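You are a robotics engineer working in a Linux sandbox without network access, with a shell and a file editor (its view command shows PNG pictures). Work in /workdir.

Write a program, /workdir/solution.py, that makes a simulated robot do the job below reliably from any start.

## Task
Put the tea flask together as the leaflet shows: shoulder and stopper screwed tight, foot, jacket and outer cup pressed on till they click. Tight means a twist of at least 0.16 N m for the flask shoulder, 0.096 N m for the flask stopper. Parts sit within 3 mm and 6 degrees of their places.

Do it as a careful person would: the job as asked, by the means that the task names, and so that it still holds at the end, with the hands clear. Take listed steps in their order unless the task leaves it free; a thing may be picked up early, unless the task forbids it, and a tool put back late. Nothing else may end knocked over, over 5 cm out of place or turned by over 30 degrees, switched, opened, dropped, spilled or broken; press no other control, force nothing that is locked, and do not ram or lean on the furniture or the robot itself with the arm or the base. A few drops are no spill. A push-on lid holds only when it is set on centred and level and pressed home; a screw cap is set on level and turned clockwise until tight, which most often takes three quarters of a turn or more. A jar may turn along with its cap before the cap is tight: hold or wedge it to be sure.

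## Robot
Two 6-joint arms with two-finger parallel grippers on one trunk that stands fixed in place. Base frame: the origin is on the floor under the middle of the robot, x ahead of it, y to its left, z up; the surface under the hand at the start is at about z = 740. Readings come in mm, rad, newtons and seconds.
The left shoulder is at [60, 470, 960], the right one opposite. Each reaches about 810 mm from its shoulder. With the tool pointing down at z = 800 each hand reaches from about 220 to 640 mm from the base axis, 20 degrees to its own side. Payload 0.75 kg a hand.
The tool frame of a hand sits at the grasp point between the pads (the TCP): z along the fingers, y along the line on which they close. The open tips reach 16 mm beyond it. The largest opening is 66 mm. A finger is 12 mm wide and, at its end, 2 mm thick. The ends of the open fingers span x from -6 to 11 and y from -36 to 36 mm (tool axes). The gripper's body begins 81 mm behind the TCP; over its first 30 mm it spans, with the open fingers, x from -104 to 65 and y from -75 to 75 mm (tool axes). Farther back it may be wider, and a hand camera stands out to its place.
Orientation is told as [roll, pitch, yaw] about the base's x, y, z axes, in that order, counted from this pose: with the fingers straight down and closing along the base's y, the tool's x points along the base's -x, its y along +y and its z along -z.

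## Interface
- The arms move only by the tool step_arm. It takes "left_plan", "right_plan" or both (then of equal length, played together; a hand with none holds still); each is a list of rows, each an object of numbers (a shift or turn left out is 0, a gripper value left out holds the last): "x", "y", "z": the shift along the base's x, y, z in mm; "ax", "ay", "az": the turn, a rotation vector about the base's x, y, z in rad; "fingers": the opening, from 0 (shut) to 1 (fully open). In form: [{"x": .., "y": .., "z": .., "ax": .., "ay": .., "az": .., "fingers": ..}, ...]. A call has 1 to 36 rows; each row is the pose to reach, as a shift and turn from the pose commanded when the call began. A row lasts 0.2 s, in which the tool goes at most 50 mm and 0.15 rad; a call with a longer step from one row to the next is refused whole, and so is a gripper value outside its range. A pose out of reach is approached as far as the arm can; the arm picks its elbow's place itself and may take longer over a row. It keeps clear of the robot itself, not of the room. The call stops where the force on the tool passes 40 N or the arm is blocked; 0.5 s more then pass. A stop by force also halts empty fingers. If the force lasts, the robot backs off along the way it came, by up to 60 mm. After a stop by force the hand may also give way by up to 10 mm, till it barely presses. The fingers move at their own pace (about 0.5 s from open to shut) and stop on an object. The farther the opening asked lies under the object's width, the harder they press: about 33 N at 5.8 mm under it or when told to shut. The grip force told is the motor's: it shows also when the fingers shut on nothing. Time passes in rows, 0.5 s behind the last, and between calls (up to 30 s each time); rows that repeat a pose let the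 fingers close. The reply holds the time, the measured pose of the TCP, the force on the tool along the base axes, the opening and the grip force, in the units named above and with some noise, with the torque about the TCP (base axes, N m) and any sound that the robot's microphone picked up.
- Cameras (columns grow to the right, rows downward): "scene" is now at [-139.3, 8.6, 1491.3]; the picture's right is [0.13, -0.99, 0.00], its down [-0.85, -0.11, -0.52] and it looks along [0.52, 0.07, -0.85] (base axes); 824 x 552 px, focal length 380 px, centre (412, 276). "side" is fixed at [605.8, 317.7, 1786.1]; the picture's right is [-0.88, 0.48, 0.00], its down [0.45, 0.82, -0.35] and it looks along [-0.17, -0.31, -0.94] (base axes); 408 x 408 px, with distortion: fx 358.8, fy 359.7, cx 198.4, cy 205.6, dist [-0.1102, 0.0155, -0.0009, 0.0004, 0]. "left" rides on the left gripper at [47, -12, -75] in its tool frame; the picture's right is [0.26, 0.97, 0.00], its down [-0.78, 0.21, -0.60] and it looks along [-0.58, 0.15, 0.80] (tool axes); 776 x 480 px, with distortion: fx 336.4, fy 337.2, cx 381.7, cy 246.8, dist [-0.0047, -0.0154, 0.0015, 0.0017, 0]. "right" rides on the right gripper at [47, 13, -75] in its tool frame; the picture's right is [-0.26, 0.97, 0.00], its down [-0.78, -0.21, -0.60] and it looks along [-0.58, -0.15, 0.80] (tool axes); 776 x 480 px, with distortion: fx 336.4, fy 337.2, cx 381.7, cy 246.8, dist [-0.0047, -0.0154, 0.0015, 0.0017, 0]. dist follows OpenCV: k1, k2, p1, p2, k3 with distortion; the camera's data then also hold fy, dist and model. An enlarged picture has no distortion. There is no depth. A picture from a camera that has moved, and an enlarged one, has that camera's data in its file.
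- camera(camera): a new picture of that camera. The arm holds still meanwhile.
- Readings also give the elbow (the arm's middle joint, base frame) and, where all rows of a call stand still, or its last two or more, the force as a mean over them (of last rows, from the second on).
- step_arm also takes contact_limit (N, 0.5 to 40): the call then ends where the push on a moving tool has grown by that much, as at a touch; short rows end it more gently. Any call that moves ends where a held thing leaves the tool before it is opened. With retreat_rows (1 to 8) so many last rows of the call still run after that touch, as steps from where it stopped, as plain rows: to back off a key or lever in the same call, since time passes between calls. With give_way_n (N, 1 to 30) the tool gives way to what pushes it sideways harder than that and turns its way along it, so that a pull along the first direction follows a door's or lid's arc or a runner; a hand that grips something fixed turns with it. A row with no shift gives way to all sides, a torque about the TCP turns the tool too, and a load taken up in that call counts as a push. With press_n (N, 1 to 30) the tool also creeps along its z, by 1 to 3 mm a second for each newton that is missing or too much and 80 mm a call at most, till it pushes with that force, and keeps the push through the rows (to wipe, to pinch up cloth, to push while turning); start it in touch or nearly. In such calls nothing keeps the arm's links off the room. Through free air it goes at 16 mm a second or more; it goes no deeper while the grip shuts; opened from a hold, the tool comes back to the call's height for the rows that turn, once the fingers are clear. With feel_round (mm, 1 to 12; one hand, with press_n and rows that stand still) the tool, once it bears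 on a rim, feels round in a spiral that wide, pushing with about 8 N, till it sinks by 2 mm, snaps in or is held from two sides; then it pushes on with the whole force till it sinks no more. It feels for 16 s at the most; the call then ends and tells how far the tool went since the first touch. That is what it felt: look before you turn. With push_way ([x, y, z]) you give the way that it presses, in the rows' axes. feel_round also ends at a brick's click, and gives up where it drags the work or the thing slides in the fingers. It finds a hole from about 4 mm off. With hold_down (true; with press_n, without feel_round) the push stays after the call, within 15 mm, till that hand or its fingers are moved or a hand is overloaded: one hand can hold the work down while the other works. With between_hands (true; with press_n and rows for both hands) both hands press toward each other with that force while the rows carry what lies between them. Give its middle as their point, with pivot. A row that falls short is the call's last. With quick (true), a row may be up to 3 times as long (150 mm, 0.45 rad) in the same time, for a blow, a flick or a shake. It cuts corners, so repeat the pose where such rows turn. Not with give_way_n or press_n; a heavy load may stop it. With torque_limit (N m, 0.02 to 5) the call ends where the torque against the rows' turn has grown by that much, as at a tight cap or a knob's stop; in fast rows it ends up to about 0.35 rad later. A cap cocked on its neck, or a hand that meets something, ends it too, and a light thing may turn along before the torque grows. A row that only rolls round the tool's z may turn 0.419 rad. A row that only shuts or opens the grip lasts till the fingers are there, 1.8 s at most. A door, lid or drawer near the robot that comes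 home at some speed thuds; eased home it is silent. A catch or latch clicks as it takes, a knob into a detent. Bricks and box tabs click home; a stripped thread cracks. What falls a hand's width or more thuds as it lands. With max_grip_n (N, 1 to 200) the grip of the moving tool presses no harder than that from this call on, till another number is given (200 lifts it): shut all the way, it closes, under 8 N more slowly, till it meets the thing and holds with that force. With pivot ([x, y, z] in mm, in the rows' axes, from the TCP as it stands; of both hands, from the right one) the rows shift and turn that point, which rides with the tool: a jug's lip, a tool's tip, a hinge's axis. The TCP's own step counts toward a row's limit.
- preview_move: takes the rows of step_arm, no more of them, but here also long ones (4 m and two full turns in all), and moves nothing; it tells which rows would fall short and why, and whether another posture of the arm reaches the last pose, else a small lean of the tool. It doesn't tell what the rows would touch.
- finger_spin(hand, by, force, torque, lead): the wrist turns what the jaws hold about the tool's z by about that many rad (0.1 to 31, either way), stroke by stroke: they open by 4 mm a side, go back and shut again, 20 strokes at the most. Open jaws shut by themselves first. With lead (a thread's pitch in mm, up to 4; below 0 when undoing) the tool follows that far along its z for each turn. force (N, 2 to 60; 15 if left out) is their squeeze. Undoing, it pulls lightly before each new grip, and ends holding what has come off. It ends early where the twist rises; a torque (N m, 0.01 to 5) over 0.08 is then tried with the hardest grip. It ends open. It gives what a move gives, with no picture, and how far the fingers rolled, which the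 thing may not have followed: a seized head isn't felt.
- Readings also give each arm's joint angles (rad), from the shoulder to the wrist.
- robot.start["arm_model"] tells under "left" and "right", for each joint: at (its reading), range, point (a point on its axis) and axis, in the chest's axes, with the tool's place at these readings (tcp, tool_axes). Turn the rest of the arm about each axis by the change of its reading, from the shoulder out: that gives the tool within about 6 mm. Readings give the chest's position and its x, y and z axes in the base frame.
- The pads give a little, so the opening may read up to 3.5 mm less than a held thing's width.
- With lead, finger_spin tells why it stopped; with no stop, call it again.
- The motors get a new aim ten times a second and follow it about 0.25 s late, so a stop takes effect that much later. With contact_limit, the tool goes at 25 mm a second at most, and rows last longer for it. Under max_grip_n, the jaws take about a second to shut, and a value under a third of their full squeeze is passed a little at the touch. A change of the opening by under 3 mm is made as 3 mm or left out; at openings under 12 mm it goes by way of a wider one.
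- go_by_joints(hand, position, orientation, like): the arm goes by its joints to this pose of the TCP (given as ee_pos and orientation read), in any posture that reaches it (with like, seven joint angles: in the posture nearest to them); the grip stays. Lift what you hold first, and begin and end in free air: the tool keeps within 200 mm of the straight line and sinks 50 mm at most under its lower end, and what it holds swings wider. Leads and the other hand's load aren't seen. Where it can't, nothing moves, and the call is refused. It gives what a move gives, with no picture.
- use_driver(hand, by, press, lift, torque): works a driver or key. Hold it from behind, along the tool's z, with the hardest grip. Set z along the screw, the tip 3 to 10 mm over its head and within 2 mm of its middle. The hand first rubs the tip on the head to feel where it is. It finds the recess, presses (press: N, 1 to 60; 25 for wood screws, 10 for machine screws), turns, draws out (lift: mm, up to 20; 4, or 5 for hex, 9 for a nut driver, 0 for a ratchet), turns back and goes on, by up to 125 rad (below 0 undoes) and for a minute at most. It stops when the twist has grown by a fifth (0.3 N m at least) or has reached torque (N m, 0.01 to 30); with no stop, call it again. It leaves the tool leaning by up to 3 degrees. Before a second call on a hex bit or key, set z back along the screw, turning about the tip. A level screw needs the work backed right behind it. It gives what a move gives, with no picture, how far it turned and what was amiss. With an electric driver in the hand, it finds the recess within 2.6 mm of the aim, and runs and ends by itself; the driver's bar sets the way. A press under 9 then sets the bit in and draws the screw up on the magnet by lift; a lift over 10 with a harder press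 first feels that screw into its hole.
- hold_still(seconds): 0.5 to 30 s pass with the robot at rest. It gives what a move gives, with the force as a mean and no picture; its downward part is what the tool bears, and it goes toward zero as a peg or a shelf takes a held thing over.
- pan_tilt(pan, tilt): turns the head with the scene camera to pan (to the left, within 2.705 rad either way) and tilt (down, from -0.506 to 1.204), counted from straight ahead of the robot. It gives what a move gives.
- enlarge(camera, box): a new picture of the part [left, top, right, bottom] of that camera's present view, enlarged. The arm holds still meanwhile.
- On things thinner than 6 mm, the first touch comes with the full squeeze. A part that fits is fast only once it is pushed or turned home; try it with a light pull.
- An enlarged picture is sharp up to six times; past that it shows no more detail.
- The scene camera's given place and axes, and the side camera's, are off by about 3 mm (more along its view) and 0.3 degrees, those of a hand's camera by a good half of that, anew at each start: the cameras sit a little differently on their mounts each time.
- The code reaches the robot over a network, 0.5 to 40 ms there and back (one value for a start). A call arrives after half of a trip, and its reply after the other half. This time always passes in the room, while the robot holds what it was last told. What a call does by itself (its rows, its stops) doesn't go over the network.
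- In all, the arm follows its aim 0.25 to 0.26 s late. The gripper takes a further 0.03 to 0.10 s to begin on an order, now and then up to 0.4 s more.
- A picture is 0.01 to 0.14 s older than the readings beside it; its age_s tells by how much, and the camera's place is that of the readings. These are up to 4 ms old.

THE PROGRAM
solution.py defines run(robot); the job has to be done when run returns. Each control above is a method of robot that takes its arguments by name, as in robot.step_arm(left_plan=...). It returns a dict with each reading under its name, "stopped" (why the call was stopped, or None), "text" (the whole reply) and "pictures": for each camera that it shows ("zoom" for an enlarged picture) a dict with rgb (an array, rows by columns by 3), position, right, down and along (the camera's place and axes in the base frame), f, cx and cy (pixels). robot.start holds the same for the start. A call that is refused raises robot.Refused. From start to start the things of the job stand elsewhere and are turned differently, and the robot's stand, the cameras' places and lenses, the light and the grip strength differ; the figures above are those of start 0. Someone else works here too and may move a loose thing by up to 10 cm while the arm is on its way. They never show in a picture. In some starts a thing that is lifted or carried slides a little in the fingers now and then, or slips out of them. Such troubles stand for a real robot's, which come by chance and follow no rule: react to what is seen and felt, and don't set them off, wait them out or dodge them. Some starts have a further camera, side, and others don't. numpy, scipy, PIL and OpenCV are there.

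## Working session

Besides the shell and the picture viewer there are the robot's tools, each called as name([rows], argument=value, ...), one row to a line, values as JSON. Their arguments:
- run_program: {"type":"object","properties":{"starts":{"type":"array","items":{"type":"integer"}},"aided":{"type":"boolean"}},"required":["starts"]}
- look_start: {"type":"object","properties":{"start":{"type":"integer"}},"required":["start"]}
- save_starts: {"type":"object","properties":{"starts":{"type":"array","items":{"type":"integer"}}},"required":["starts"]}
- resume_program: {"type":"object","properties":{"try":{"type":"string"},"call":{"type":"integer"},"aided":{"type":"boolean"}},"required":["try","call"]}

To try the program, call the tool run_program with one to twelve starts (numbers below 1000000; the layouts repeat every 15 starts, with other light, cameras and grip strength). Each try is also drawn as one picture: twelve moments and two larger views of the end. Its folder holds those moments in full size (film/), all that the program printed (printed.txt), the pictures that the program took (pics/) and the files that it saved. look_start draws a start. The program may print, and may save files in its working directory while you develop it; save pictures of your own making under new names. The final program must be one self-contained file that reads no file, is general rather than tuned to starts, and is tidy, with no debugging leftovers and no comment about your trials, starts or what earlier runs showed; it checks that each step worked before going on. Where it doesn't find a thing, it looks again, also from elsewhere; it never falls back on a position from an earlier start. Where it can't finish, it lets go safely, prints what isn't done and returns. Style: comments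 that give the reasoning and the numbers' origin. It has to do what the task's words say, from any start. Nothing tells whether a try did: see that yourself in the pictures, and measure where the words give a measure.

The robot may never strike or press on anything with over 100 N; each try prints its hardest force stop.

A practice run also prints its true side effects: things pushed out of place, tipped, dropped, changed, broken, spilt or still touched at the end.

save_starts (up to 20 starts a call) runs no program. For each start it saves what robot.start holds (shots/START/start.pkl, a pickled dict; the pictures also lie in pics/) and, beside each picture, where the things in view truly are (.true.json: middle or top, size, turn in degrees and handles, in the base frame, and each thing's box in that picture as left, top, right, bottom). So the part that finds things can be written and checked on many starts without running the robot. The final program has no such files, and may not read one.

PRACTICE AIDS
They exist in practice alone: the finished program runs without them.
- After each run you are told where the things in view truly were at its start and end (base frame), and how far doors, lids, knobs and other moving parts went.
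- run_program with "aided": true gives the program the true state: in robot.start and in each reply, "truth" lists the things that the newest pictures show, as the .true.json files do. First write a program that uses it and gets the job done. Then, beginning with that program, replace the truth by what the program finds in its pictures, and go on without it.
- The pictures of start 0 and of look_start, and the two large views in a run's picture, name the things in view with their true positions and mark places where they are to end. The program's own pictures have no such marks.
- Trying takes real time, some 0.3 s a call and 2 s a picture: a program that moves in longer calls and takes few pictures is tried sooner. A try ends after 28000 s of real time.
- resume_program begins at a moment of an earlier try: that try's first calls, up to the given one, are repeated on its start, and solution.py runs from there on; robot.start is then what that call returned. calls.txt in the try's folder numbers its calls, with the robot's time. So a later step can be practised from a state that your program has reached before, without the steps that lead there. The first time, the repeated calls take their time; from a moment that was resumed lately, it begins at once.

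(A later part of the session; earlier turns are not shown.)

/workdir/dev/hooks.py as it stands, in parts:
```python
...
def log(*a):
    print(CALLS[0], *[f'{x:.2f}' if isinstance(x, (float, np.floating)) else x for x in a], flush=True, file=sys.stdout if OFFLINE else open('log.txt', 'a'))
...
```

run_program(starts=[4,6,7,8,9,10,12,13], aided=true)

```text
start 4: the program ran to its end; ended at 2505 s after 1487 calls; force stops 0; side effects: none; picture: runs/027_start4/film.png
truly, at the start (base frame, mm): flask boot middle [354.0, 171.0, 746.0], turned 64.0 degrees; liner cushion middle [458.0, 477.0, 752.0], turned 122.0 degrees; steel liner middle [396.0, 104.0, 764.0], turned 137.0 degrees; carry loop middle [601.0, -45.0, 748.0], turned -139.0 degrees; neck gasket middle [653.0, 224.0, 745.0], turned 156.0 degrees; tea strainer middle [365.0, -90.0, 767.0], turned -9.0 degrees; inner cup middle [489.0, -266.0, 764.0], turned 36.0 degrees; flask foot middle [518.0, 264.0, 755.0], turned 94.0 degrees; flask jacket middle [316.0, 329.0, 772.0], turned 91.0 degrees; flask shoulder middle [561.0, 121.0, 767.0], turned 22.0 degrees; flask stopper middle [275.0, -102.0, 753.0], turned 138.0 degrees; outer cup middle [756.0, 385.0, 766.0], turned -4.0 degrees; liner block middle [610.0, 340.0, 752.0], turned -90.0 degrees
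truly, at the end (base frame, mm): flask boot middle [377.0, 155.0, 746.0], turned 99.0 degrees; liner cushion middle [377.0, 156.0, 772.0], turned -155.0 degrees; steel liner middle [377.0, 156.0, 855.0], turned 97.0 degrees; carry loop middle [390.0, 162.0, 890.0], turned 25.0 degrees; neck gasket middle [376.0, 156.0, 925.0], turned -145.0 degrees; tea strainer middle [377.0, 156.0, 922.0], turned 99.0 degrees; inner cup middle [377.0, 156.0, 958.0], turned 111.0 degrees; flask foot middle [377.0, 155.0, 759.0], turned -171.0 degrees; flask jacket middle [377.0, 155.0, 839.0], turned 136.0 degrees; flask shoulder middle [377.0, 156.0, 933.0], turned -82.0 degrees; flask stopper middle [377.0, 156.0, 964.0], turned -26.0 degrees; outer cup middle [377.0, 156.0, 961.0], turned 41.0 degrees
jacket: the jacket has slid in the fingers
gasket: the gasket does not go in
gasket: the gasket is not where it was
strainer: the strainer does not sit as it should
strainer: the strainer does not sit as it should
strainer: the strainer does not sit as it should
The flask is together.

start 6: the program ran to its end; ended at 2363 s after 1411 calls; force stops 0; side effects: none; picture: runs/027_start6/film.png
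truly, at the start (base frame, mm): flask boot middle [514.0, 187.0, 746.0], turned -145.0 degrees; liner cushion middle [349.0, 252.0, 752.0], turned -89.0 degrees; steel liner middle [671.0, 197.0, 764.0], turned -104.0 degrees; carry loop middle [305.0, 26.0, 748.0], turned -95.0 degrees; neck gasket middle [449.0, 41.0, 745.0], turned -153.0 degrees; tea strainer middle [506.0, -122.0, 767.0], turned 14.0 degrees; inner cup middle [538.0, -22.0, 764.0], turned 52.0 degrees; flask foot middle [718.0, 329.0, 755.0], turned -145.0 degrees; flask jacket middle [484.0, 449.0, 772.0], turned -10.0 degrees; flask shoulder middle [363.0, -233.0, 767.0], turned -116.0 degrees; flask stopper middle [633.0, 121.0, 753.0], turned 0.0 degrees; outer cup middle [372.0, 136.0, 766.0], turned -133.0 degrees; flask leaflet middle [733.0, -135.0, 873.0], turned -91.0 degrees
truly, at the end (base frame, mm): flask boot middle [403.0, 131.0, 746.0], turned -167.0 degrees; liner cushion middle [402.0, 131.0, 772.0], turned -8.0 degrees; steel liner middle [402.0, 131.0, 855.0], turned 32.0 degrees; carry loop middle [417.0, 135.0, 890.0], turned 16.0 degrees; neck gasket middle [402.0, 132.0, 925.0], turned -80.0 degrees; inner cup middle [403.0, 131.0, 958.0], turned -158.0 degrees; flask foot middle [403.0, 131.0, 759.0], turned -109.0 degrees; flask jacket middle [403.0, 131.0, 839.0], turned 127.0 degrees; flask shoulder middle [403.0, 131.0, 933.0], turned 90.0 degrees; flask stopper middle [403.0, 131.0, 964.0], turned -108.0 degrees; outer cup middle [403.0, 131.0, 961.0], turned -51.0 degrees
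liner: the liner does not sit as it should
liner: the liner does not sit as it should
loop: the hand does not get round the loop
The flask is together.

start 7: the program ran to its end; ended at 1924 s after 1177 calls; force stops 0; side effects: none; picture: runs/027_start7/film.png
truly, at the start (base frame, mm): flask boot middle [261.0, 274.0, 746.0], turned 25.0 degrees; liner cushion middle [626.0, 110.0, 752.0], turned -178.0 degrees; steel liner middle [538.0, 321.0, 764.0], turned 175.0 degrees; carry loop middle [595.0, -93.0, 748.0], turned 172.0 degrees; neck gasket middle [415.0, 304.0, 745.0], turned -55.0 degrees; tea strainer middle [382.0, 118.0, 767.0], turned -122.0 degrees; inner cup middle [312.0, -147.0, 764.0], turned 8.0 degrees; flask foot middle [480.0, 127.0, 755.0], turned 167.0 degrees; flask jacket middle [628.0, 568.0, 772.0], turned 18.0 degrees; flask shoulder middle [452.0, -101.0, 767.0], turned -5.0 degrees; flask stopper middle [635.0, -241.0, 753.0], turned -128.0 degrees; outer cup middle [508.0, 428.0, 766.0], turned -137.0 degrees
truly, at the end (base frame, mm): flask boot middle [344.0, 139.0, 746.0], turned 13.0 degrees; liner cushion middle [344.0, 139.0, 772.0], turned -106.0 degrees; steel liner middle [344.0, 140.0, 855.0], turned 10.0 degrees; carry loop middle [356.0, 148.0, 890.0], turned 37.0 degrees; neck gasket middle [344.0, 140.0, 925.0], turned -4.0 degrees; tea strainer middle [344.0, 140.0, 922.0], turned -46.0 degrees; inner cup middle [344.0, 140.0, 958.0], turned 66.0 degrees; flask foot middle [344.0, 139.0, 759.0], turned -122.0 degrees; flask jacket middle [344.0, 139.0, 839.0], turned 125.0 degrees; flask shoulder middle [344.0, 139.0, 933.0], turned -161.0 degrees; flask stopper middle [344.0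, 139.0, 964.0], turned -177.0 degrees; outer cup middle [344.0, 139.0, 961.0], turned -86.0 degrees
boot: the left arm was stopped: stopped in row 8 (left hand): the held thing left the tool; the commanded pose is now the measured one
boot: the hands have no room to work on the boot
The flask is together.

start 8: the program ran to its end; ended at 652 s after 380 calls; force stops 0; side effects: none; picture: runs/027_start8/film.png
truly, at the start (base frame, mm): flask boot middle [562.0, 227.0, 746.0], turned 114.0 degrees; liner cushion middle [513.0, 642.0, 752.0], turned -8.0 degrees; steel liner middle [477.0, 497.0, 764.0], turned -123.0 degrees; carry loop middle [499.0, -112.0, 748.0], turned -117.0 degrees; neck gasket middle [431.0, 285.0, 745.0], turned 0.0 degrees; tea strainer middle [426.0, 153.0, 767.0], turned -14.0 degrees; inner cup middle [364.0, 178.0, 764.0], turned -84.0 degrees; flask foot middle [693.0, 362.0, 755.0], turned 92.0 degrees; flask jacket middle [729.0, 545.0, 772.0], turned 120.0 degrees; flask shoulder middle [502.0, 28.0, 767.0], turned -90.0 degrees; flask stopper middle [481.0, 367.0, 753.0], turned -65.0 degrees; outer cup middle [570.0, 347.0, 766.0], turned -140.0 degrees; liner block middle [610.0, 440.0, 752.0], turned -90.0 degrees
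truly, at the end (base frame, mm): flask boot middle [324.0, 90.0, 746.0], turned 84.0 degrees; liner cushion middle [325.0, 91.0, 772.0], turned 7.0 degrees; steel liner middle [324.0, 90.0, 855.0], turned 13.0 degrees; carry loop middle [499.0, -112.0, 748.0], turned -117.0 degrees; neck gasket middle [431.0, 285.0, 745.0], turned 0.0 degrees; tea strainer middle [426.0, 153.0, 767.0], turned -14.0 degrees; inner cup middle [316.0, 287.0, 764.0], turned -75.0 degrees; flask foot middle [324.0, 90.0, 759.0], turned 138.0 degrees; flask jacket middle [729.0, 545.0, 772.0], turned 120.0 degrees; flask shoulder middle [502.0, 28.0, 767.0], turned -90.0 degrees; flask stopper middle [481.0, 367.0, 753.0], turned -65.0 degrees; outer cup middle [570.0, 347.0, 766.0], turned -140.0 degrees; liner block middle [610.0, 440.0, 752.0], turned -90.0 degrees
cushion: the cushion cannot be made out at the flask
jacket: the hands have no room to work on the jacket
jacket: the hands have no room to work on the jacket
jacket: the hands have no room to work on the jacket
jacket: the hands have no room to work on the jacket
jacket: the hands have no room to work on the jacket
jacket: the hands have no room to work on the jacket
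jacket: the hands have no room to work on the jacket
jacket: the hands have no room to work on the jacket
Not put in: jacket, loop, gasket, strainer, shoulder, stopper, inner cup, outer cup

start 9: the program ran to its end; ended at 1389 s after 918 calls; force stops 0; side effects: none; picture: runs/027_start9/film.png
truly, at the start (base frame, mm): flask boot middle [369.0, 376.0, 746.0], turned 127.0 degrees; liner cushion middle [471.0, -68.0, 752.0], turned 111.0 degrees; steel liner middle [523.0, 33.0, 764.0], turned 132.0 degrees; carry loop middle [575.0, -171.0, 748.0], turned 8.0 degrees; neck gasket middle [409.0, -224.0, 745.0], turned -97.0 degrees; tea strainer middle [348.0, 65.0, 767.0], turned -154.0 degrees; inner cup middle [573.0, -295.0, 764.0], turned 19.0 degrees; flask foot middle [614.0, 145.0, 755.0], turned -130.0 degrees; flask jacket middle [691.0, 494.0, 772.0], turned -132.0 degrees; flask shoulder middle [346.0, -62.0, 767.0], turned 56.0 degrees; flask stopper middle [648.0, -347.0, 753.0], turned -172.0 degrees; outer cup middle [512.0, 429.0, 766.0], turned -173.0 degrees; liner block middle [610.0, 290.0, 752.0], turned -90.0 degrees
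truly, at the end (base frame, mm): flask boot middle [426.0, 154.0, 746.0], turned 93.0 degrees; liner cushion middle [427.0, 154.0, 772.0], turned 122.0 degrees; steel liner middle [427.0, 154.0, 858.0], turned 51.0 degrees; carry loop middle [247.0, 29.0, 748.0], turned 88.0 degrees; neck gasket middle [409.0, -224.0, 745.0], turned -97.0 degrees; tea strainer middle [348.0, 65.0, 767.0], turned -154.0 degrees; inner cup middle [573.0, -295.0, 764.0], turned 19.0 degrees; flask foot middle [426.0, 154.0, 759.0], turned -9.0 degrees; flask jacket middle [427.0, 154.0, 839.0], turned 137.0 degrees; flask shoulder middle [346.0, -62.0, 767.0], turned 56.0 degrees; flask stopper middle [648.0, -347.0, 753.0], turned -172.0 degrees; outer cup middle [512.0, 429.0, 766.0], turned -173.0 degrees
boot: the boot is not where it was
loop: the hand does not get round the loop
loop: the hand does not get round the loop
loop: the hand does not get round the loop
loop: the hand does not get round the loop
loop: the hand does not get round the loop
loop: the hand does not get round the loop
loop: the hand does not get round the loop
loop: the hand does not get round the loop
Not put in: loop, gasket, strainer, shoulder, stopper, inner cup, outer cup

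start 10: the program ran to its end; ended at 2200 s after 1307 calls; force stops 5, the hardest at 48 N; side effects: none; picture: runs/027_start10/film.png
truly, at the start (base frame, mm): flask boot middle [440.0, 186.0, 746.0], turned -119.0 degrees; liner cushion middle [516.0, 545.0, 752.0], turned -125.0 degrees; steel liner middle [464.0, 382.0, 764.0], turned -98.0 degrees; carry loop middle [634.0, 148.0, 748.0], turned 25.0 degrees; neck gasket middle [425.0, -106.0, 745.0], turned 76.0 degrees; tea strainer middle [555.0, 328.0, 767.0], turned 129.0 degrees; inner cup middle [463.0, -28.0, 764.0], turned -130.0 degrees; flask foot middle [402.0, 492.0, 755.0], turned -123.0 degrees; flask jacket middle [745.0, 434.0, 772.0], turned 89.0 degrees; flask shoulder middle [632.0, -189.0, 767.0], turned -47.0 degrees; flask stopper middle [605.0, -2.0, 753.0], turned -168.0 degrees; outer cup middle [397.0, 646.0, 766.0], turned 69.0 degrees
truly, at the end (base frame, mm): flask boot middle [363.0, 151.0, 746.0], turned -125.0 degrees; liner cushion middle [363.0, 150.0, 772.0], turned -94.0 degrees; steel liner middle [363.0, 151.0, 855.0], turned 49.0 degrees; carry loop middle [373.0, 162.0, 890.0], turned 52.0 degrees; neck gasket middle [363.0, 152.0, 925.0], turned -101.0 degrees; tea strainer middle [363.0, 151.0, 922.0], turned -169.0 degrees; inner cup middle [364.0, 151.0, 958.0], turned 63.0 degrees; flask foot middle [363.0, 151.0, 759.0], turned -89.0 degrees; flask jacket middle [363.0, 151.0, 839.0], turned 121.0 degrees; flask shoulder middle [363.0, 151.0, 933.0], turned -64.0 degrees; flask stopper middle [363.0, 151.0, 964.0], turned 130.0 degrees; outer cup middle [363.0, 151.0, 961.0], turned 83.0 degrees; liner block middle [610.0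, 440.0, 752.0], turned -90.0 degrees
liner: the left arm was stopped: stopped in row 4 (left hand): the force on the tool passed its limit at 40 N (the readings are from after the stop); the commanded pose is now the measured one
liner: the left arm was stopped: stopped in row 5 (left hand): the force on the tool passed its limit at 40 N (the readings are from after the stop); the commanded pose is now the measured one
liner: the left arm was stopped: stopped in row 5 (left hand): the force on the tool passed its limit at 48 N (the readings are from after the stop); the commanded pose is now the measured one
liner: the left arm was stopped: stopped in row 4 (left hand): the force on the tool passed its limit at 40 N (the readings are from after the stop); the commanded pose is now the measured one
liner: the left arm was stopped: stopped in row 5 (left hand): the force on the tool passed its limit at 40 N (the readings are from after the stop); the commanded pose is now the measured one
loop: the loop cannot be made out at the flask
The flask is together.

start 12: the program ran to its end; ended at 1804 s after 1107 calls; force stops 0; side effects: none; picture: runs/027_start12/film.png
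truly, at the start (base frame, mm): flask boot middle [607.0, 221.0, 746.0], turned -88.0 degrees; liner cushion middle [380.0, 414.0, 752.0], turned 147.0 degrees; steel liner middle [547.0, 209.0, 763.0], turned -11.0 degrees; carry loop middle [518.0, -235.0, 748.0], turned 7.0 degrees; neck gasket middle [560.0, 95.0, 745.0], turned 36.0 degrees; tea strainer middle [338.0, 145.0, 767.0], turned 39.0 degrees; inner cup middle [446.0, -48.0, 764.0], turned -172.0 degrees; flask foot middle [479.0, 437.0, 755.0], turned 132.0 degrees; flask jacket middle [461.0, 294.0, 772.0], turned 178.0 degrees; flask shoulder middle [403.0, -173.0, 767.0], turned -26.0 degrees; flask stopper middle [599.0, -152.0, 753.0], turned -94.0 degrees; outer cup middle [650.0, 457.0, 766.0], turned -93.0 degrees
truly, at the end (base frame, mm): flask boot middle [376.0, 130.0, 746.0], turned -118.0 degrees; liner cushion middle [376.0, 129.0, 772.0], turned -171.0 degrees; steel liner middle [376.0, 130.0, 855.0], turned 85.0 degrees; carry loop middle [389.0, 136.0, 890.0], turned 25.0 degrees; neck gasket middle [376.0, 130.0, 925.0], turned 138.0 degrees; tea strainer middle [376.0, 130.0, 922.0], turned 127.0 degrees; inner cup middle [376.0, 130.0, 958.0], turned -110.0 degrees; flask foot middle [376.0, 130.0, 759.0], turned 160.0 degrees; flask jacket middle [376.0, 130.0, 839.0], turned 98.0 degrees; flask shoulder middle [376.0, 130.0, 933.0], turned -177.0 degrees; flask stopper middle [376.0, 130.0, 964.0], turned -139.0 degrees; outer cup middle [376.0, 130.0, 961.0], turned 102.0 degrees
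foot: the foot is not where it was
The flask is together.

start 13: the program ran to its end; ended at 1932 s after 1185 calls; force stops 0; side effects: none; picture: runs/027_start13/film.png
truly, at the start (base frame, mm): flask boot middle [508.0, 278.0, 746.0], turned -114.0 degrees; liner cushion middle [723.0, 401.0, 752.0], turned 52.0 degrees; steel liner middle [395.0, 320.0, 764.0], turned 67.0 degrees; carry loop middle [580.0, -39.0, 748.0], turned -57.0 degrees; neck gasket middle [581.0, -153.0, 745.0], turned 134.0 degrees; tea strainer middle [574.0, 111.0, 767.0], turned 17.0 degrees; inner cup middle [471.0, -76.0, 764.0], turned -11.0 degrees; flask foot middle [624.0, 200.0, 755.0], turned -53.0 degrees; flask jacket middle [401.0, 407.0, 772.0], turned -34.0 degrees; flask shoulder middle [359.0, 170.0, 767.0], turned -167.0 degrees; flask stopper middle [453.0, 109.0, 753.0], turned -29.0 degrees; outer cup middle [468.0, 578.0, 766.0], turned 47.0 degrees; liner block middle [610.0, 390.0, 752.0], turned -90.0 degrees
truly, at the end (base frame, mm): flask boot middle [341.0, 160.0, 746.0], turned -139.0 degrees; liner cushion middle [342.0, 159.0, 772.0], turned 96.0 degrees; steel liner middle [341.0, 160.0, 855.0], turned 3.0 degrees; carry loop middle [355.0, 166.0, 890.0], turned 27.0 degrees; neck gasket middle [341.0, 160.0, 925.0], turned -47.0 degrees; tea strainer middle [341.0, 160.0, 922.0], turned 89.0 degrees; inner cup middle [342.0, 159.0, 958.0], turned -161.0 degrees; flask foot middle [341.0, 160.0, 759.0], turned 7.0 degrees; flask jacket middle [341.0, 160.0, 839.0], turned 104.0 degrees; flask shoulder middle [341.0, 160.0, 933.0], turned 92.0 degrees; flask stopper middle [341.0, 160.0, 964.0], turned -134.0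 degrees; outer cup middle [341.0, 160.0, 961.0], turned 77.0 degrees
gasket: the gasket is not where it was
gasket: the fingers missed the gasket
The flask is together.
```

```bash
cd /workdir/runs && cat > ../dev/lg.sh <<'E'
#!/bin/bash
# lg.sh RUN FROM TO PATTERN [width]
awk -v a=$2 -v b=$3 '$1+0>=a && $1+0<=b' /workdir/runs/$1/log.txt | grep -E "$4" | sed -E 's/size \[[^]]*\]//; s/\.0([],])/\1/g; s/\[ +/[/g; s/ +/ /g' | cut -c1-${5:-130}
E
chmod +x ../dev/lg.sh; for s in 9 6 10; do echo "== $s"; ../dev/lg.sh 027_start$s 0 9999 "landed liner|seated\? liner|TROUBLE liner|gripped liner"; done
```

```text
== 9
222 gripped liner 44.70 46.60
249 landed liner 4.63 TRUE [428, 153, 860] tilt 2 yaw 48.0 z [774, 946]
262 seated? liner 0.87 3.48 1.99 False TRUE [428, 153, 859] tilt 2 yaw 49.0 z [773, 945]
275 gripped liner 32.00 32.40
282 seated? liner 1.34 2.23 0.48 False TRUE [427, 156, 858] tilt 1 yaw 51.0 z [772, 943]
== 6
243 gripped liner 46.10 46.60
273 landed liner 4.95 TRUE [399, 138, 860] tilt 1 yaw 44.0 z [775, 946]
284 seated? liner 0.53 4.43 1.96 False TRUE [396, 141, 860] tilt 2 yaw 43.0 z [774, 946]
293 gripped liner 32.20 32.40
306 seated? liner 0.88 4.08 1.25 False TRUE [399, 138, 859] tilt 1 yaw 43.0 z [774, 945]
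314 gripped liner 32.20 32.40
320 seated? liner 0.87 3.63 2.81 False TRUE [400, 136, 859] tilt 3 yaw 42.0 z [773, 945]
320 TROUBLE liner the liner does not sit as it should
343 seated? liner 0.96 3.96 2.96 False TRUE [400, 136, 859] tilt 3 yaw 42.0 z [773, 945]
353 gripped liner 32.20 32.40
370 seated? liner 0.50 3.46 0.96 False TRUE [397, 140, 859] tilt 1 yaw 42.0 z [773, 944]
382 gripped liner 32.20 32.40
395 seated? liner 0.60 3.21 0.55 False TRUE [399, 138, 858] tilt 0 yaw 42.0 z [773, 943]
395 TROUBLE liner the liner does not sit as it should
418 seated? liner 0.65 3.49 0.55 False TRUE [399, 138, 858] tilt 0 yaw 42.0 z [773, 943]
431 gripped liner 32.20 32.40
448 seated? liner 0.47 2.47 2.43 False TRUE [398, 139, 857] tilt 3 yaw 42.0 z [771, 944]
460 gripped liner 32.20 32.40
472 seated? liner 0.59 2.06 0.53 False TRUE [402, 137, 857] tilt 0 yaw 42.0 z [772, 942]
== 10
159 TROUBLE liner the left arm was stopped: stopped in row 4 (left hand): the force on the tool passed its limit at 40 N (the read
187 TROUBLE liner the left arm was stopped: stopped in row 5 (left hand): the force on the tool passed its limit at 40 N (the read
215 TROUBLE liner the left arm was stopped: stopped in row 5 (left hand): the force on the tool passed its limit at 48 N (the read
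240 TROUBLE liner the left arm was stopped: stopped in row 4 (left hand): the force on the tool passed its limit at 40 N (the read
267 TROUBLE liner the left arm was stopped: stopped in row 5 (left hand): the force on the tool passed its limit at 40 N (the read
291 gripped liner 44.90 46.60
318 landed liner 4.65 TRUE [383, 144, 860] tilt 1 yaw 47.0 z [775, 946]
331 seated? liner 0.63 -0.05 0.88 False TRUE [382, 145, 855] tilt 1 yaw 47.0 z [770, 941]
```

```bash
cd /workdir/dev && wc -l src/* && cat src/80_fit.py
```

```text
    82 src/10_geom.py
   128 src/20_shapes.py
   122 src/25_parts.py
   258 src/30_vision.py
   230 src/40_arm.py
   374 src/50_plan.py
    90 src/55_eyes.py
   164 src/60_survey.py
   279 src/70_handle.py
   224 src/80_fit.py
   148 src/90_job.py
  2099 total
# ----------------------------------------------------------------- fitting

# mm per rad: both threads go down 4 mm a turn, for a turn and a half.
LEAD = 4 / (2 * np.pi)


class Fitter(Handler):
    """The left hand puts every part in. The right one lends it a view from the side, and holds
    the flask while it screws."""

    def watch(self, height):
        """Brings the right hand's camera to look at the flask at that height, from nearly level,
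        through the gap between its open fingers. Tells whether it had to move."""
        if self.watching is not None and abs(self.watching - height) < 45:
            return False
        arm, middle = self.right, self.bench.site + height * Z
        camera = self.eyes.mounts[arm.name][:3, 3]
        options = []
        for aside, lean, distance in itertools.product((0, 15, -15, 30, -30), (46, 38, 30, 22), (225, 260)):
            R = tool_axes(bearing(middle - arm.shoulder) + aside * DEG, lean * DEG)
            T = pose(middle - R @ (camera + distance * unit(TIP - camera)), R)
            options.append((0.1 * abs(aside) + 0.3 * (46 - lean) + 0.05 * distance, T))
        T = cheapest(options, lambda T: self.bench.rate(arm, [T], OPEN))[0]
        if T is None:
            raise Trouble('the right hand finds no place to look from')
        self.travel(arm, T)
        if arm.opening < OPEN - 3:
            arm.fingers(OPEN)
        self.watching = height
        return True

    def inspect(self, part, height, reach):
        """Measures the part, which may be `reach` mm off, and its host from two sides."""
        bench, host = self.bench, self.bench[part.host]
        moved = self.watch(height)
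        middle = bench.site + (height + 5) * Z
        wide = moved or reach > 25
        views = [self.eyes.from_hand(self.right, middle, 220 if wide else 160, *((8, 2.5 * DEG) if wide else (1.5, 0.4 * DEG))),
                 self.eyes.from_head(middle, 200)]
        flask, loose = self.flask(middle), part.body(reach / 2, min(reach / 3, 3 + reach / 10) * DEG)
        others = self.neighbours(middle, [part, *bench.built])
        search(views, [flask, loose], others, [(flask, views[0], sideways(views[0], 35 if wide else 6)),
                                               (loose, loose, reach * np.eye(3))])
        # The host has some play of its own; the liner, which stands on its pip, may lean.
        slid, lean = flask.offset()[:3], (2 * DEG, 2 * DEG, 0) if host.name == 'liner' else 0
        bodies = [Body(host.shapes, shifted(host.T, slid), (1, 1, 0.5), lean), loose]
        if len(bench.built) > 1:
            flask = self.flask(middle, host)
            flask.T = shifted(flask.T, slid)
            bodies.append(flask)
        fit(views, bodies, others, (4, 3, 2, 1.4, 1, 1))
        supports = np.array([[view.support(body, bodies + others) for body in (loose, flask)] for view in views])
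        show(f'inspect {part.name}', views, bodies, others)  #dbg
        log('inspect', part.name, 'flask', flask.offset()[:2], 'host', bodies[0].offset()[:2], 'loose', loose.offset()[:3], loose.offset()[3:] / DEG, 'cam', views[0].offset()[:3], views[0].offset()[3:] / DEG, supports[..., 0].ravel(), supports[..., 1].ravel().astype(int), 'H', np.array([v.support(bodies[0], bodies + others) for v in views]).ravel(), angle_between(bodies[0].T[:3, 2], Z) / DEG)  #dbg
        if supports[0, 0, 1] == 0 or (supports[..., 0] < 0.5)[supports[..., 1] > 20].any():
            if reach > 25:
                raise Trouble(f'the {part.name} cannot be made out at the flask')
            return self.inspect(part, height, 32)
        bench.slide_flask(flask.offset()[:3])
        host.T, part.T = shifted(bodies[0].T, -bodies[0].offset()[2] * Z), loose.T
        self.eyes.learn(self.right, views[0])
        if self.left.held:
            self.left.learn(part.T @ inv(self.left.grip))
            self.left.grip = inv(self.left.T) @ part.T

    def in_line(self, part, height):
        """The part's pose at that height, in line with its host. The liner may lean a little:
        what goes over it follows the line from its mouth to the foot."""
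        host = self.bench[part.host]
        top = carried(host.T, host.height * Z)
        axis = unit(top - self.bench['foot'].T[:3, 3]) if host.name == 'liner' else Z
        base = top + min(TABLE + height - top[2], 0) * axis
        return pose(np.r_[base[:2], TABLE + height], turn_onto(part.axis, axis) @ part.T[:3, :3])

    def line_up(self, part, height, tolerance):
        arm = self.left
        for attempt in range(9):
            goal = self.in_line(part, height)
            miss, tilt = part.T[:3, 3] - goal[:3, 3], angle_between(part.axis, goal[:3, 2])
            log('  line', height, miss, tilt / DEG, arm.force)  #dbg
            if norm(miss[:2]) < tolerance * (1 + attempt / 8) and abs(miss[2]) < 2 + tolerance and tilt < 1.5 * tolerance * DEG:
                return
            if abs(miss[2]) < 1.5:
                goal[2, 3] = part.T[2, 3]
            arm.home_in(goal @ inv(arm.grip), arm.grip[:3, 3], tolerance + 1.5 * Z, free_yaw=not part.wall)
            self.inspect(part, height, 5)
        raise Trouble(f'the {part.name} does not come in line')

    def enter(self, part):
        """Lowers the part through its narrowest entry. The clearance of about 1 mm is little more
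        than the arm's play, so where the part lands on the rim it is lifted and lined up anew."""
        arm, gate = self.left, part.gates[-1]
        for _ in range(6):
            self.line_up(part, gate, 0.8)
            way, rim = part.excess, part.T[2, 3] - TABLE - gate + 3
            self.lower(arm, np.unique(np.r_[np.arange(rim - 1, min(rim + 7, way), 1.8), np.arange(way, rim + 7, -5),
                                            way + np.array([2.5, 5, 7.5])]))
            self.inspect(part, (gate + part.seat) / 2, 5)
            log('landed', part.name, part.excess, true(part))  #dbg
            if part.entered:
                return
            arm.slide(shifted(arm.T, 6 * Z))
            self.inspect(part, gate, 5)
        raise Trouble(f'the {part.name} does not go in')

    def offer(self, part):
        """Carries the part over the flask and lowers it in till it bears."""
        arm = self.left
        goal, hover = self.bench.mounting(part, arm.grip)[0], part.gates[0] + 15
        if goal is None:
            raise Trouble(f'the left hand has no room to put the {part.name} in')
        part.goal = goal
        self.travel(arm, shifted(goal, hover * Z) @ inv(arm.grip))
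        if not part.long:
            self.check_grip(arm)
        self.inspect(part, hover - 10, 24 if part.long else 18)
        self.line_up(part, hover, 6)
        for gate in part.gates[:-1]:
            self.line_up(part, gate, 2.0 if part.long else 1.3)
        self.enter(part)

    def press(self, arm, most, travel):
        """Pushes straight down, harder and harder, following the part as it goes in, till it
        has gone that far or has clicked. The reading is kept clear of the 40 N that stop the arm."""
        line = arm.tool(arm.aim)
        top, push, last = arm.T[2, 3], 0, arm.T[2, 3]
        for _ in range(30):
            if arm.T[2, 3] > last - 1:
                push += 3.5
            if push > most or arm.force[2] > 31 or 'snap' in arm.heard or top - arm.T[2, 3] > travel:
                break
            last = arm.T[2, 3]
            arm.bear(shifted(line, (last - line[2, 3]) * Z), push)
            log('  press', push, arm.T[:3, 3] - line[:3, 3], arm.force)  #dbg
        arm.bear(shifted(line, (arm.T[2, 3] - line[2, 3]) * Z), 1)

    def push_down(self, part):
        """Pushes a part home with two fingertips, one on either side of its axis. A ring that is
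        held at one side cocks and jams; pushed like this it slides."""
        arm, R = self.left, tool_axes(VIEW_HEADING)
        way = max(part.excess + part.radius * norm(part.axis[:2]) + 4, 12)
        T = pose(self.in_line(part, part.seat + part.height + way)[:3, 3] - R @ TIP, R)
        self.close_in(arm, part, Grip(0, inv(part.T) @ T, part.prod - 18, 0))
        self.lower(arm, np.arange(2, way + 3, 2.5))
        self.press(arm, part.push, arm.T[2, 3] - T[2, 3] + way + 2)
        part.fast = part.click and 'snap' in arm.heard
        arm.slide(shifted(T, 15 * Z))
        reach, part.T = 5 + max(part.excess, 0), self.in_line(part, part.seat)
        self.inspect(part, part.seat + 10, reach)

    def straighten(self, part):
        """Sets a long part upright that leans in its seat. The push keeps the flask from going along."""
        arm = self.left
        start, base, way = arm.T, part.T[:3, 3], turn_vector(turn_onto(part.axis, Z))
        for share in np.linspace(0, 1, int(norm(way) / (1.5 * DEG)) + 2):
            arm.bear(turned(start, turn(share * way), base), 12)
            log('  straighten', share, part.axis, arm.force)  #dbg

    def hold_flask(self):
        """The right hand takes the jacket from the side, under the loop."""
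        grip = self.bench.plan_hold()
        if grip is None:
            raise Trouble('the right hand has no room to hold the flask')
        self.grasp(self.right, self.bench['jacket'], grip)
        self.right.held = None

    def stroke(self, part):
        """Turns the wrist clockwise, following the thread down, till the part is tight or the wrist
        runs out. Gives the angle and whether it is tight: that is at twice the twist asked, on top
        of the 0.08 N m that the wrist's friction may read as. At the thread's end the twist rises
        by 3 N m a rad, so the steps are small wherever that may be near."""
        arm, angle, tight = self.left, 0.0, False
        while not tight and arm.aim[5] < HIGHEST[5] - 0.2:
            step = 0.06 if angle < 0.3 or arm.moment[2] > 0.13 else 0.2
            q = arm.solve(shifted(arm.tool(arm.aim), -LEAD * step * Z), arm.aim)
            arm.follow([arm.aim, q + step * np.eye(6)[5]], touching=True)
            angle, tight = angle + step, arm.moment[2] > 2 * part.twist + 0.08
            if arm.moment[2] > 0.13: log('  turn', angle, arm.force, arm.moment[2], true(part))  #dbg
        return angle, tight

    def screw(self, part):
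        """Screws the part on while the right hand holds the flask. The open hand sags as the wrist
        goes back, so each new grip is found with the camera. A fingertip that rubs feels like a
        tight thread: the part counts as tight only when it also resists a new grip at once."""
        arm, grip = self.left, part.taken
        self.hold_flask()
        arm.held = None
        for _ in range(6):
            angle, tight = self.stroke(part)
            part.fast = tight and angle < 1
            part.T = self.in_line(part, part.seat + max(part.excess - LEAD * angle, 0))
            arm.fingers(opening_for(grip.width))
            log('stroke', angle, tight, part.excess, true(part))  #dbg
            if part.fast:
                break
            arm.swing([np.r_[arm.aim[:5], LOWEST[5] + 0.3]])
            part.T = pose(part.T[:3, 3], tool_axes(bearing(-arm.T[:, 0])) @ grip.tool[:3, :3].T)
            self.sight(arm, part, 10)
            self.steer(arm, part, grip, 0, 1.1)
            arm.fingers(0)
        self.let_go(self.right, 40)

    def drive_home(self, part):
        """Screws or presses the part that has entered to its seat, and lets it go."""
        arm = self.left
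        if part.twist:
            self.screw(part)
        elif part.click:
            self.press(arm, part.push, part.excess + 8)
            part.fast = 'snap' in arm.heard
        elif part.excess > 1.5 and not part.wall:
            # Not quite all the way: once it is home the fingers would slide, and let it lean over.
            self.press(arm, part.push, part.excess - 1.2)
        self.let_go(arm, part.taken.depth + (20 if part.long else 0))
        self.inspect(part, part.seat + 10, 6 + abs(part.excess))

    def seated(self, part):
        """The task allows 3 mm and 6 degrees; the pictures are good to about 1 mm and 1 degree.
        The liner has to stand straighter than that, for the jacket to go over it."""
        aside, tilt = norm((part.T - self.in_line(part, part.seat))[:2, 3]), angle_between(part.axis, Z)
        log('seated?', part.name, aside, part.excess, tilt / DEG, part.fast, true(part))  #dbg
        if part.click or part.twist:
            return part.fast and abs(part.excess) < 2.5
        return aside < 2.5 and abs(part.excess) < 2.3 and tilt < (1.4 if part.long else 5) * DEG
```

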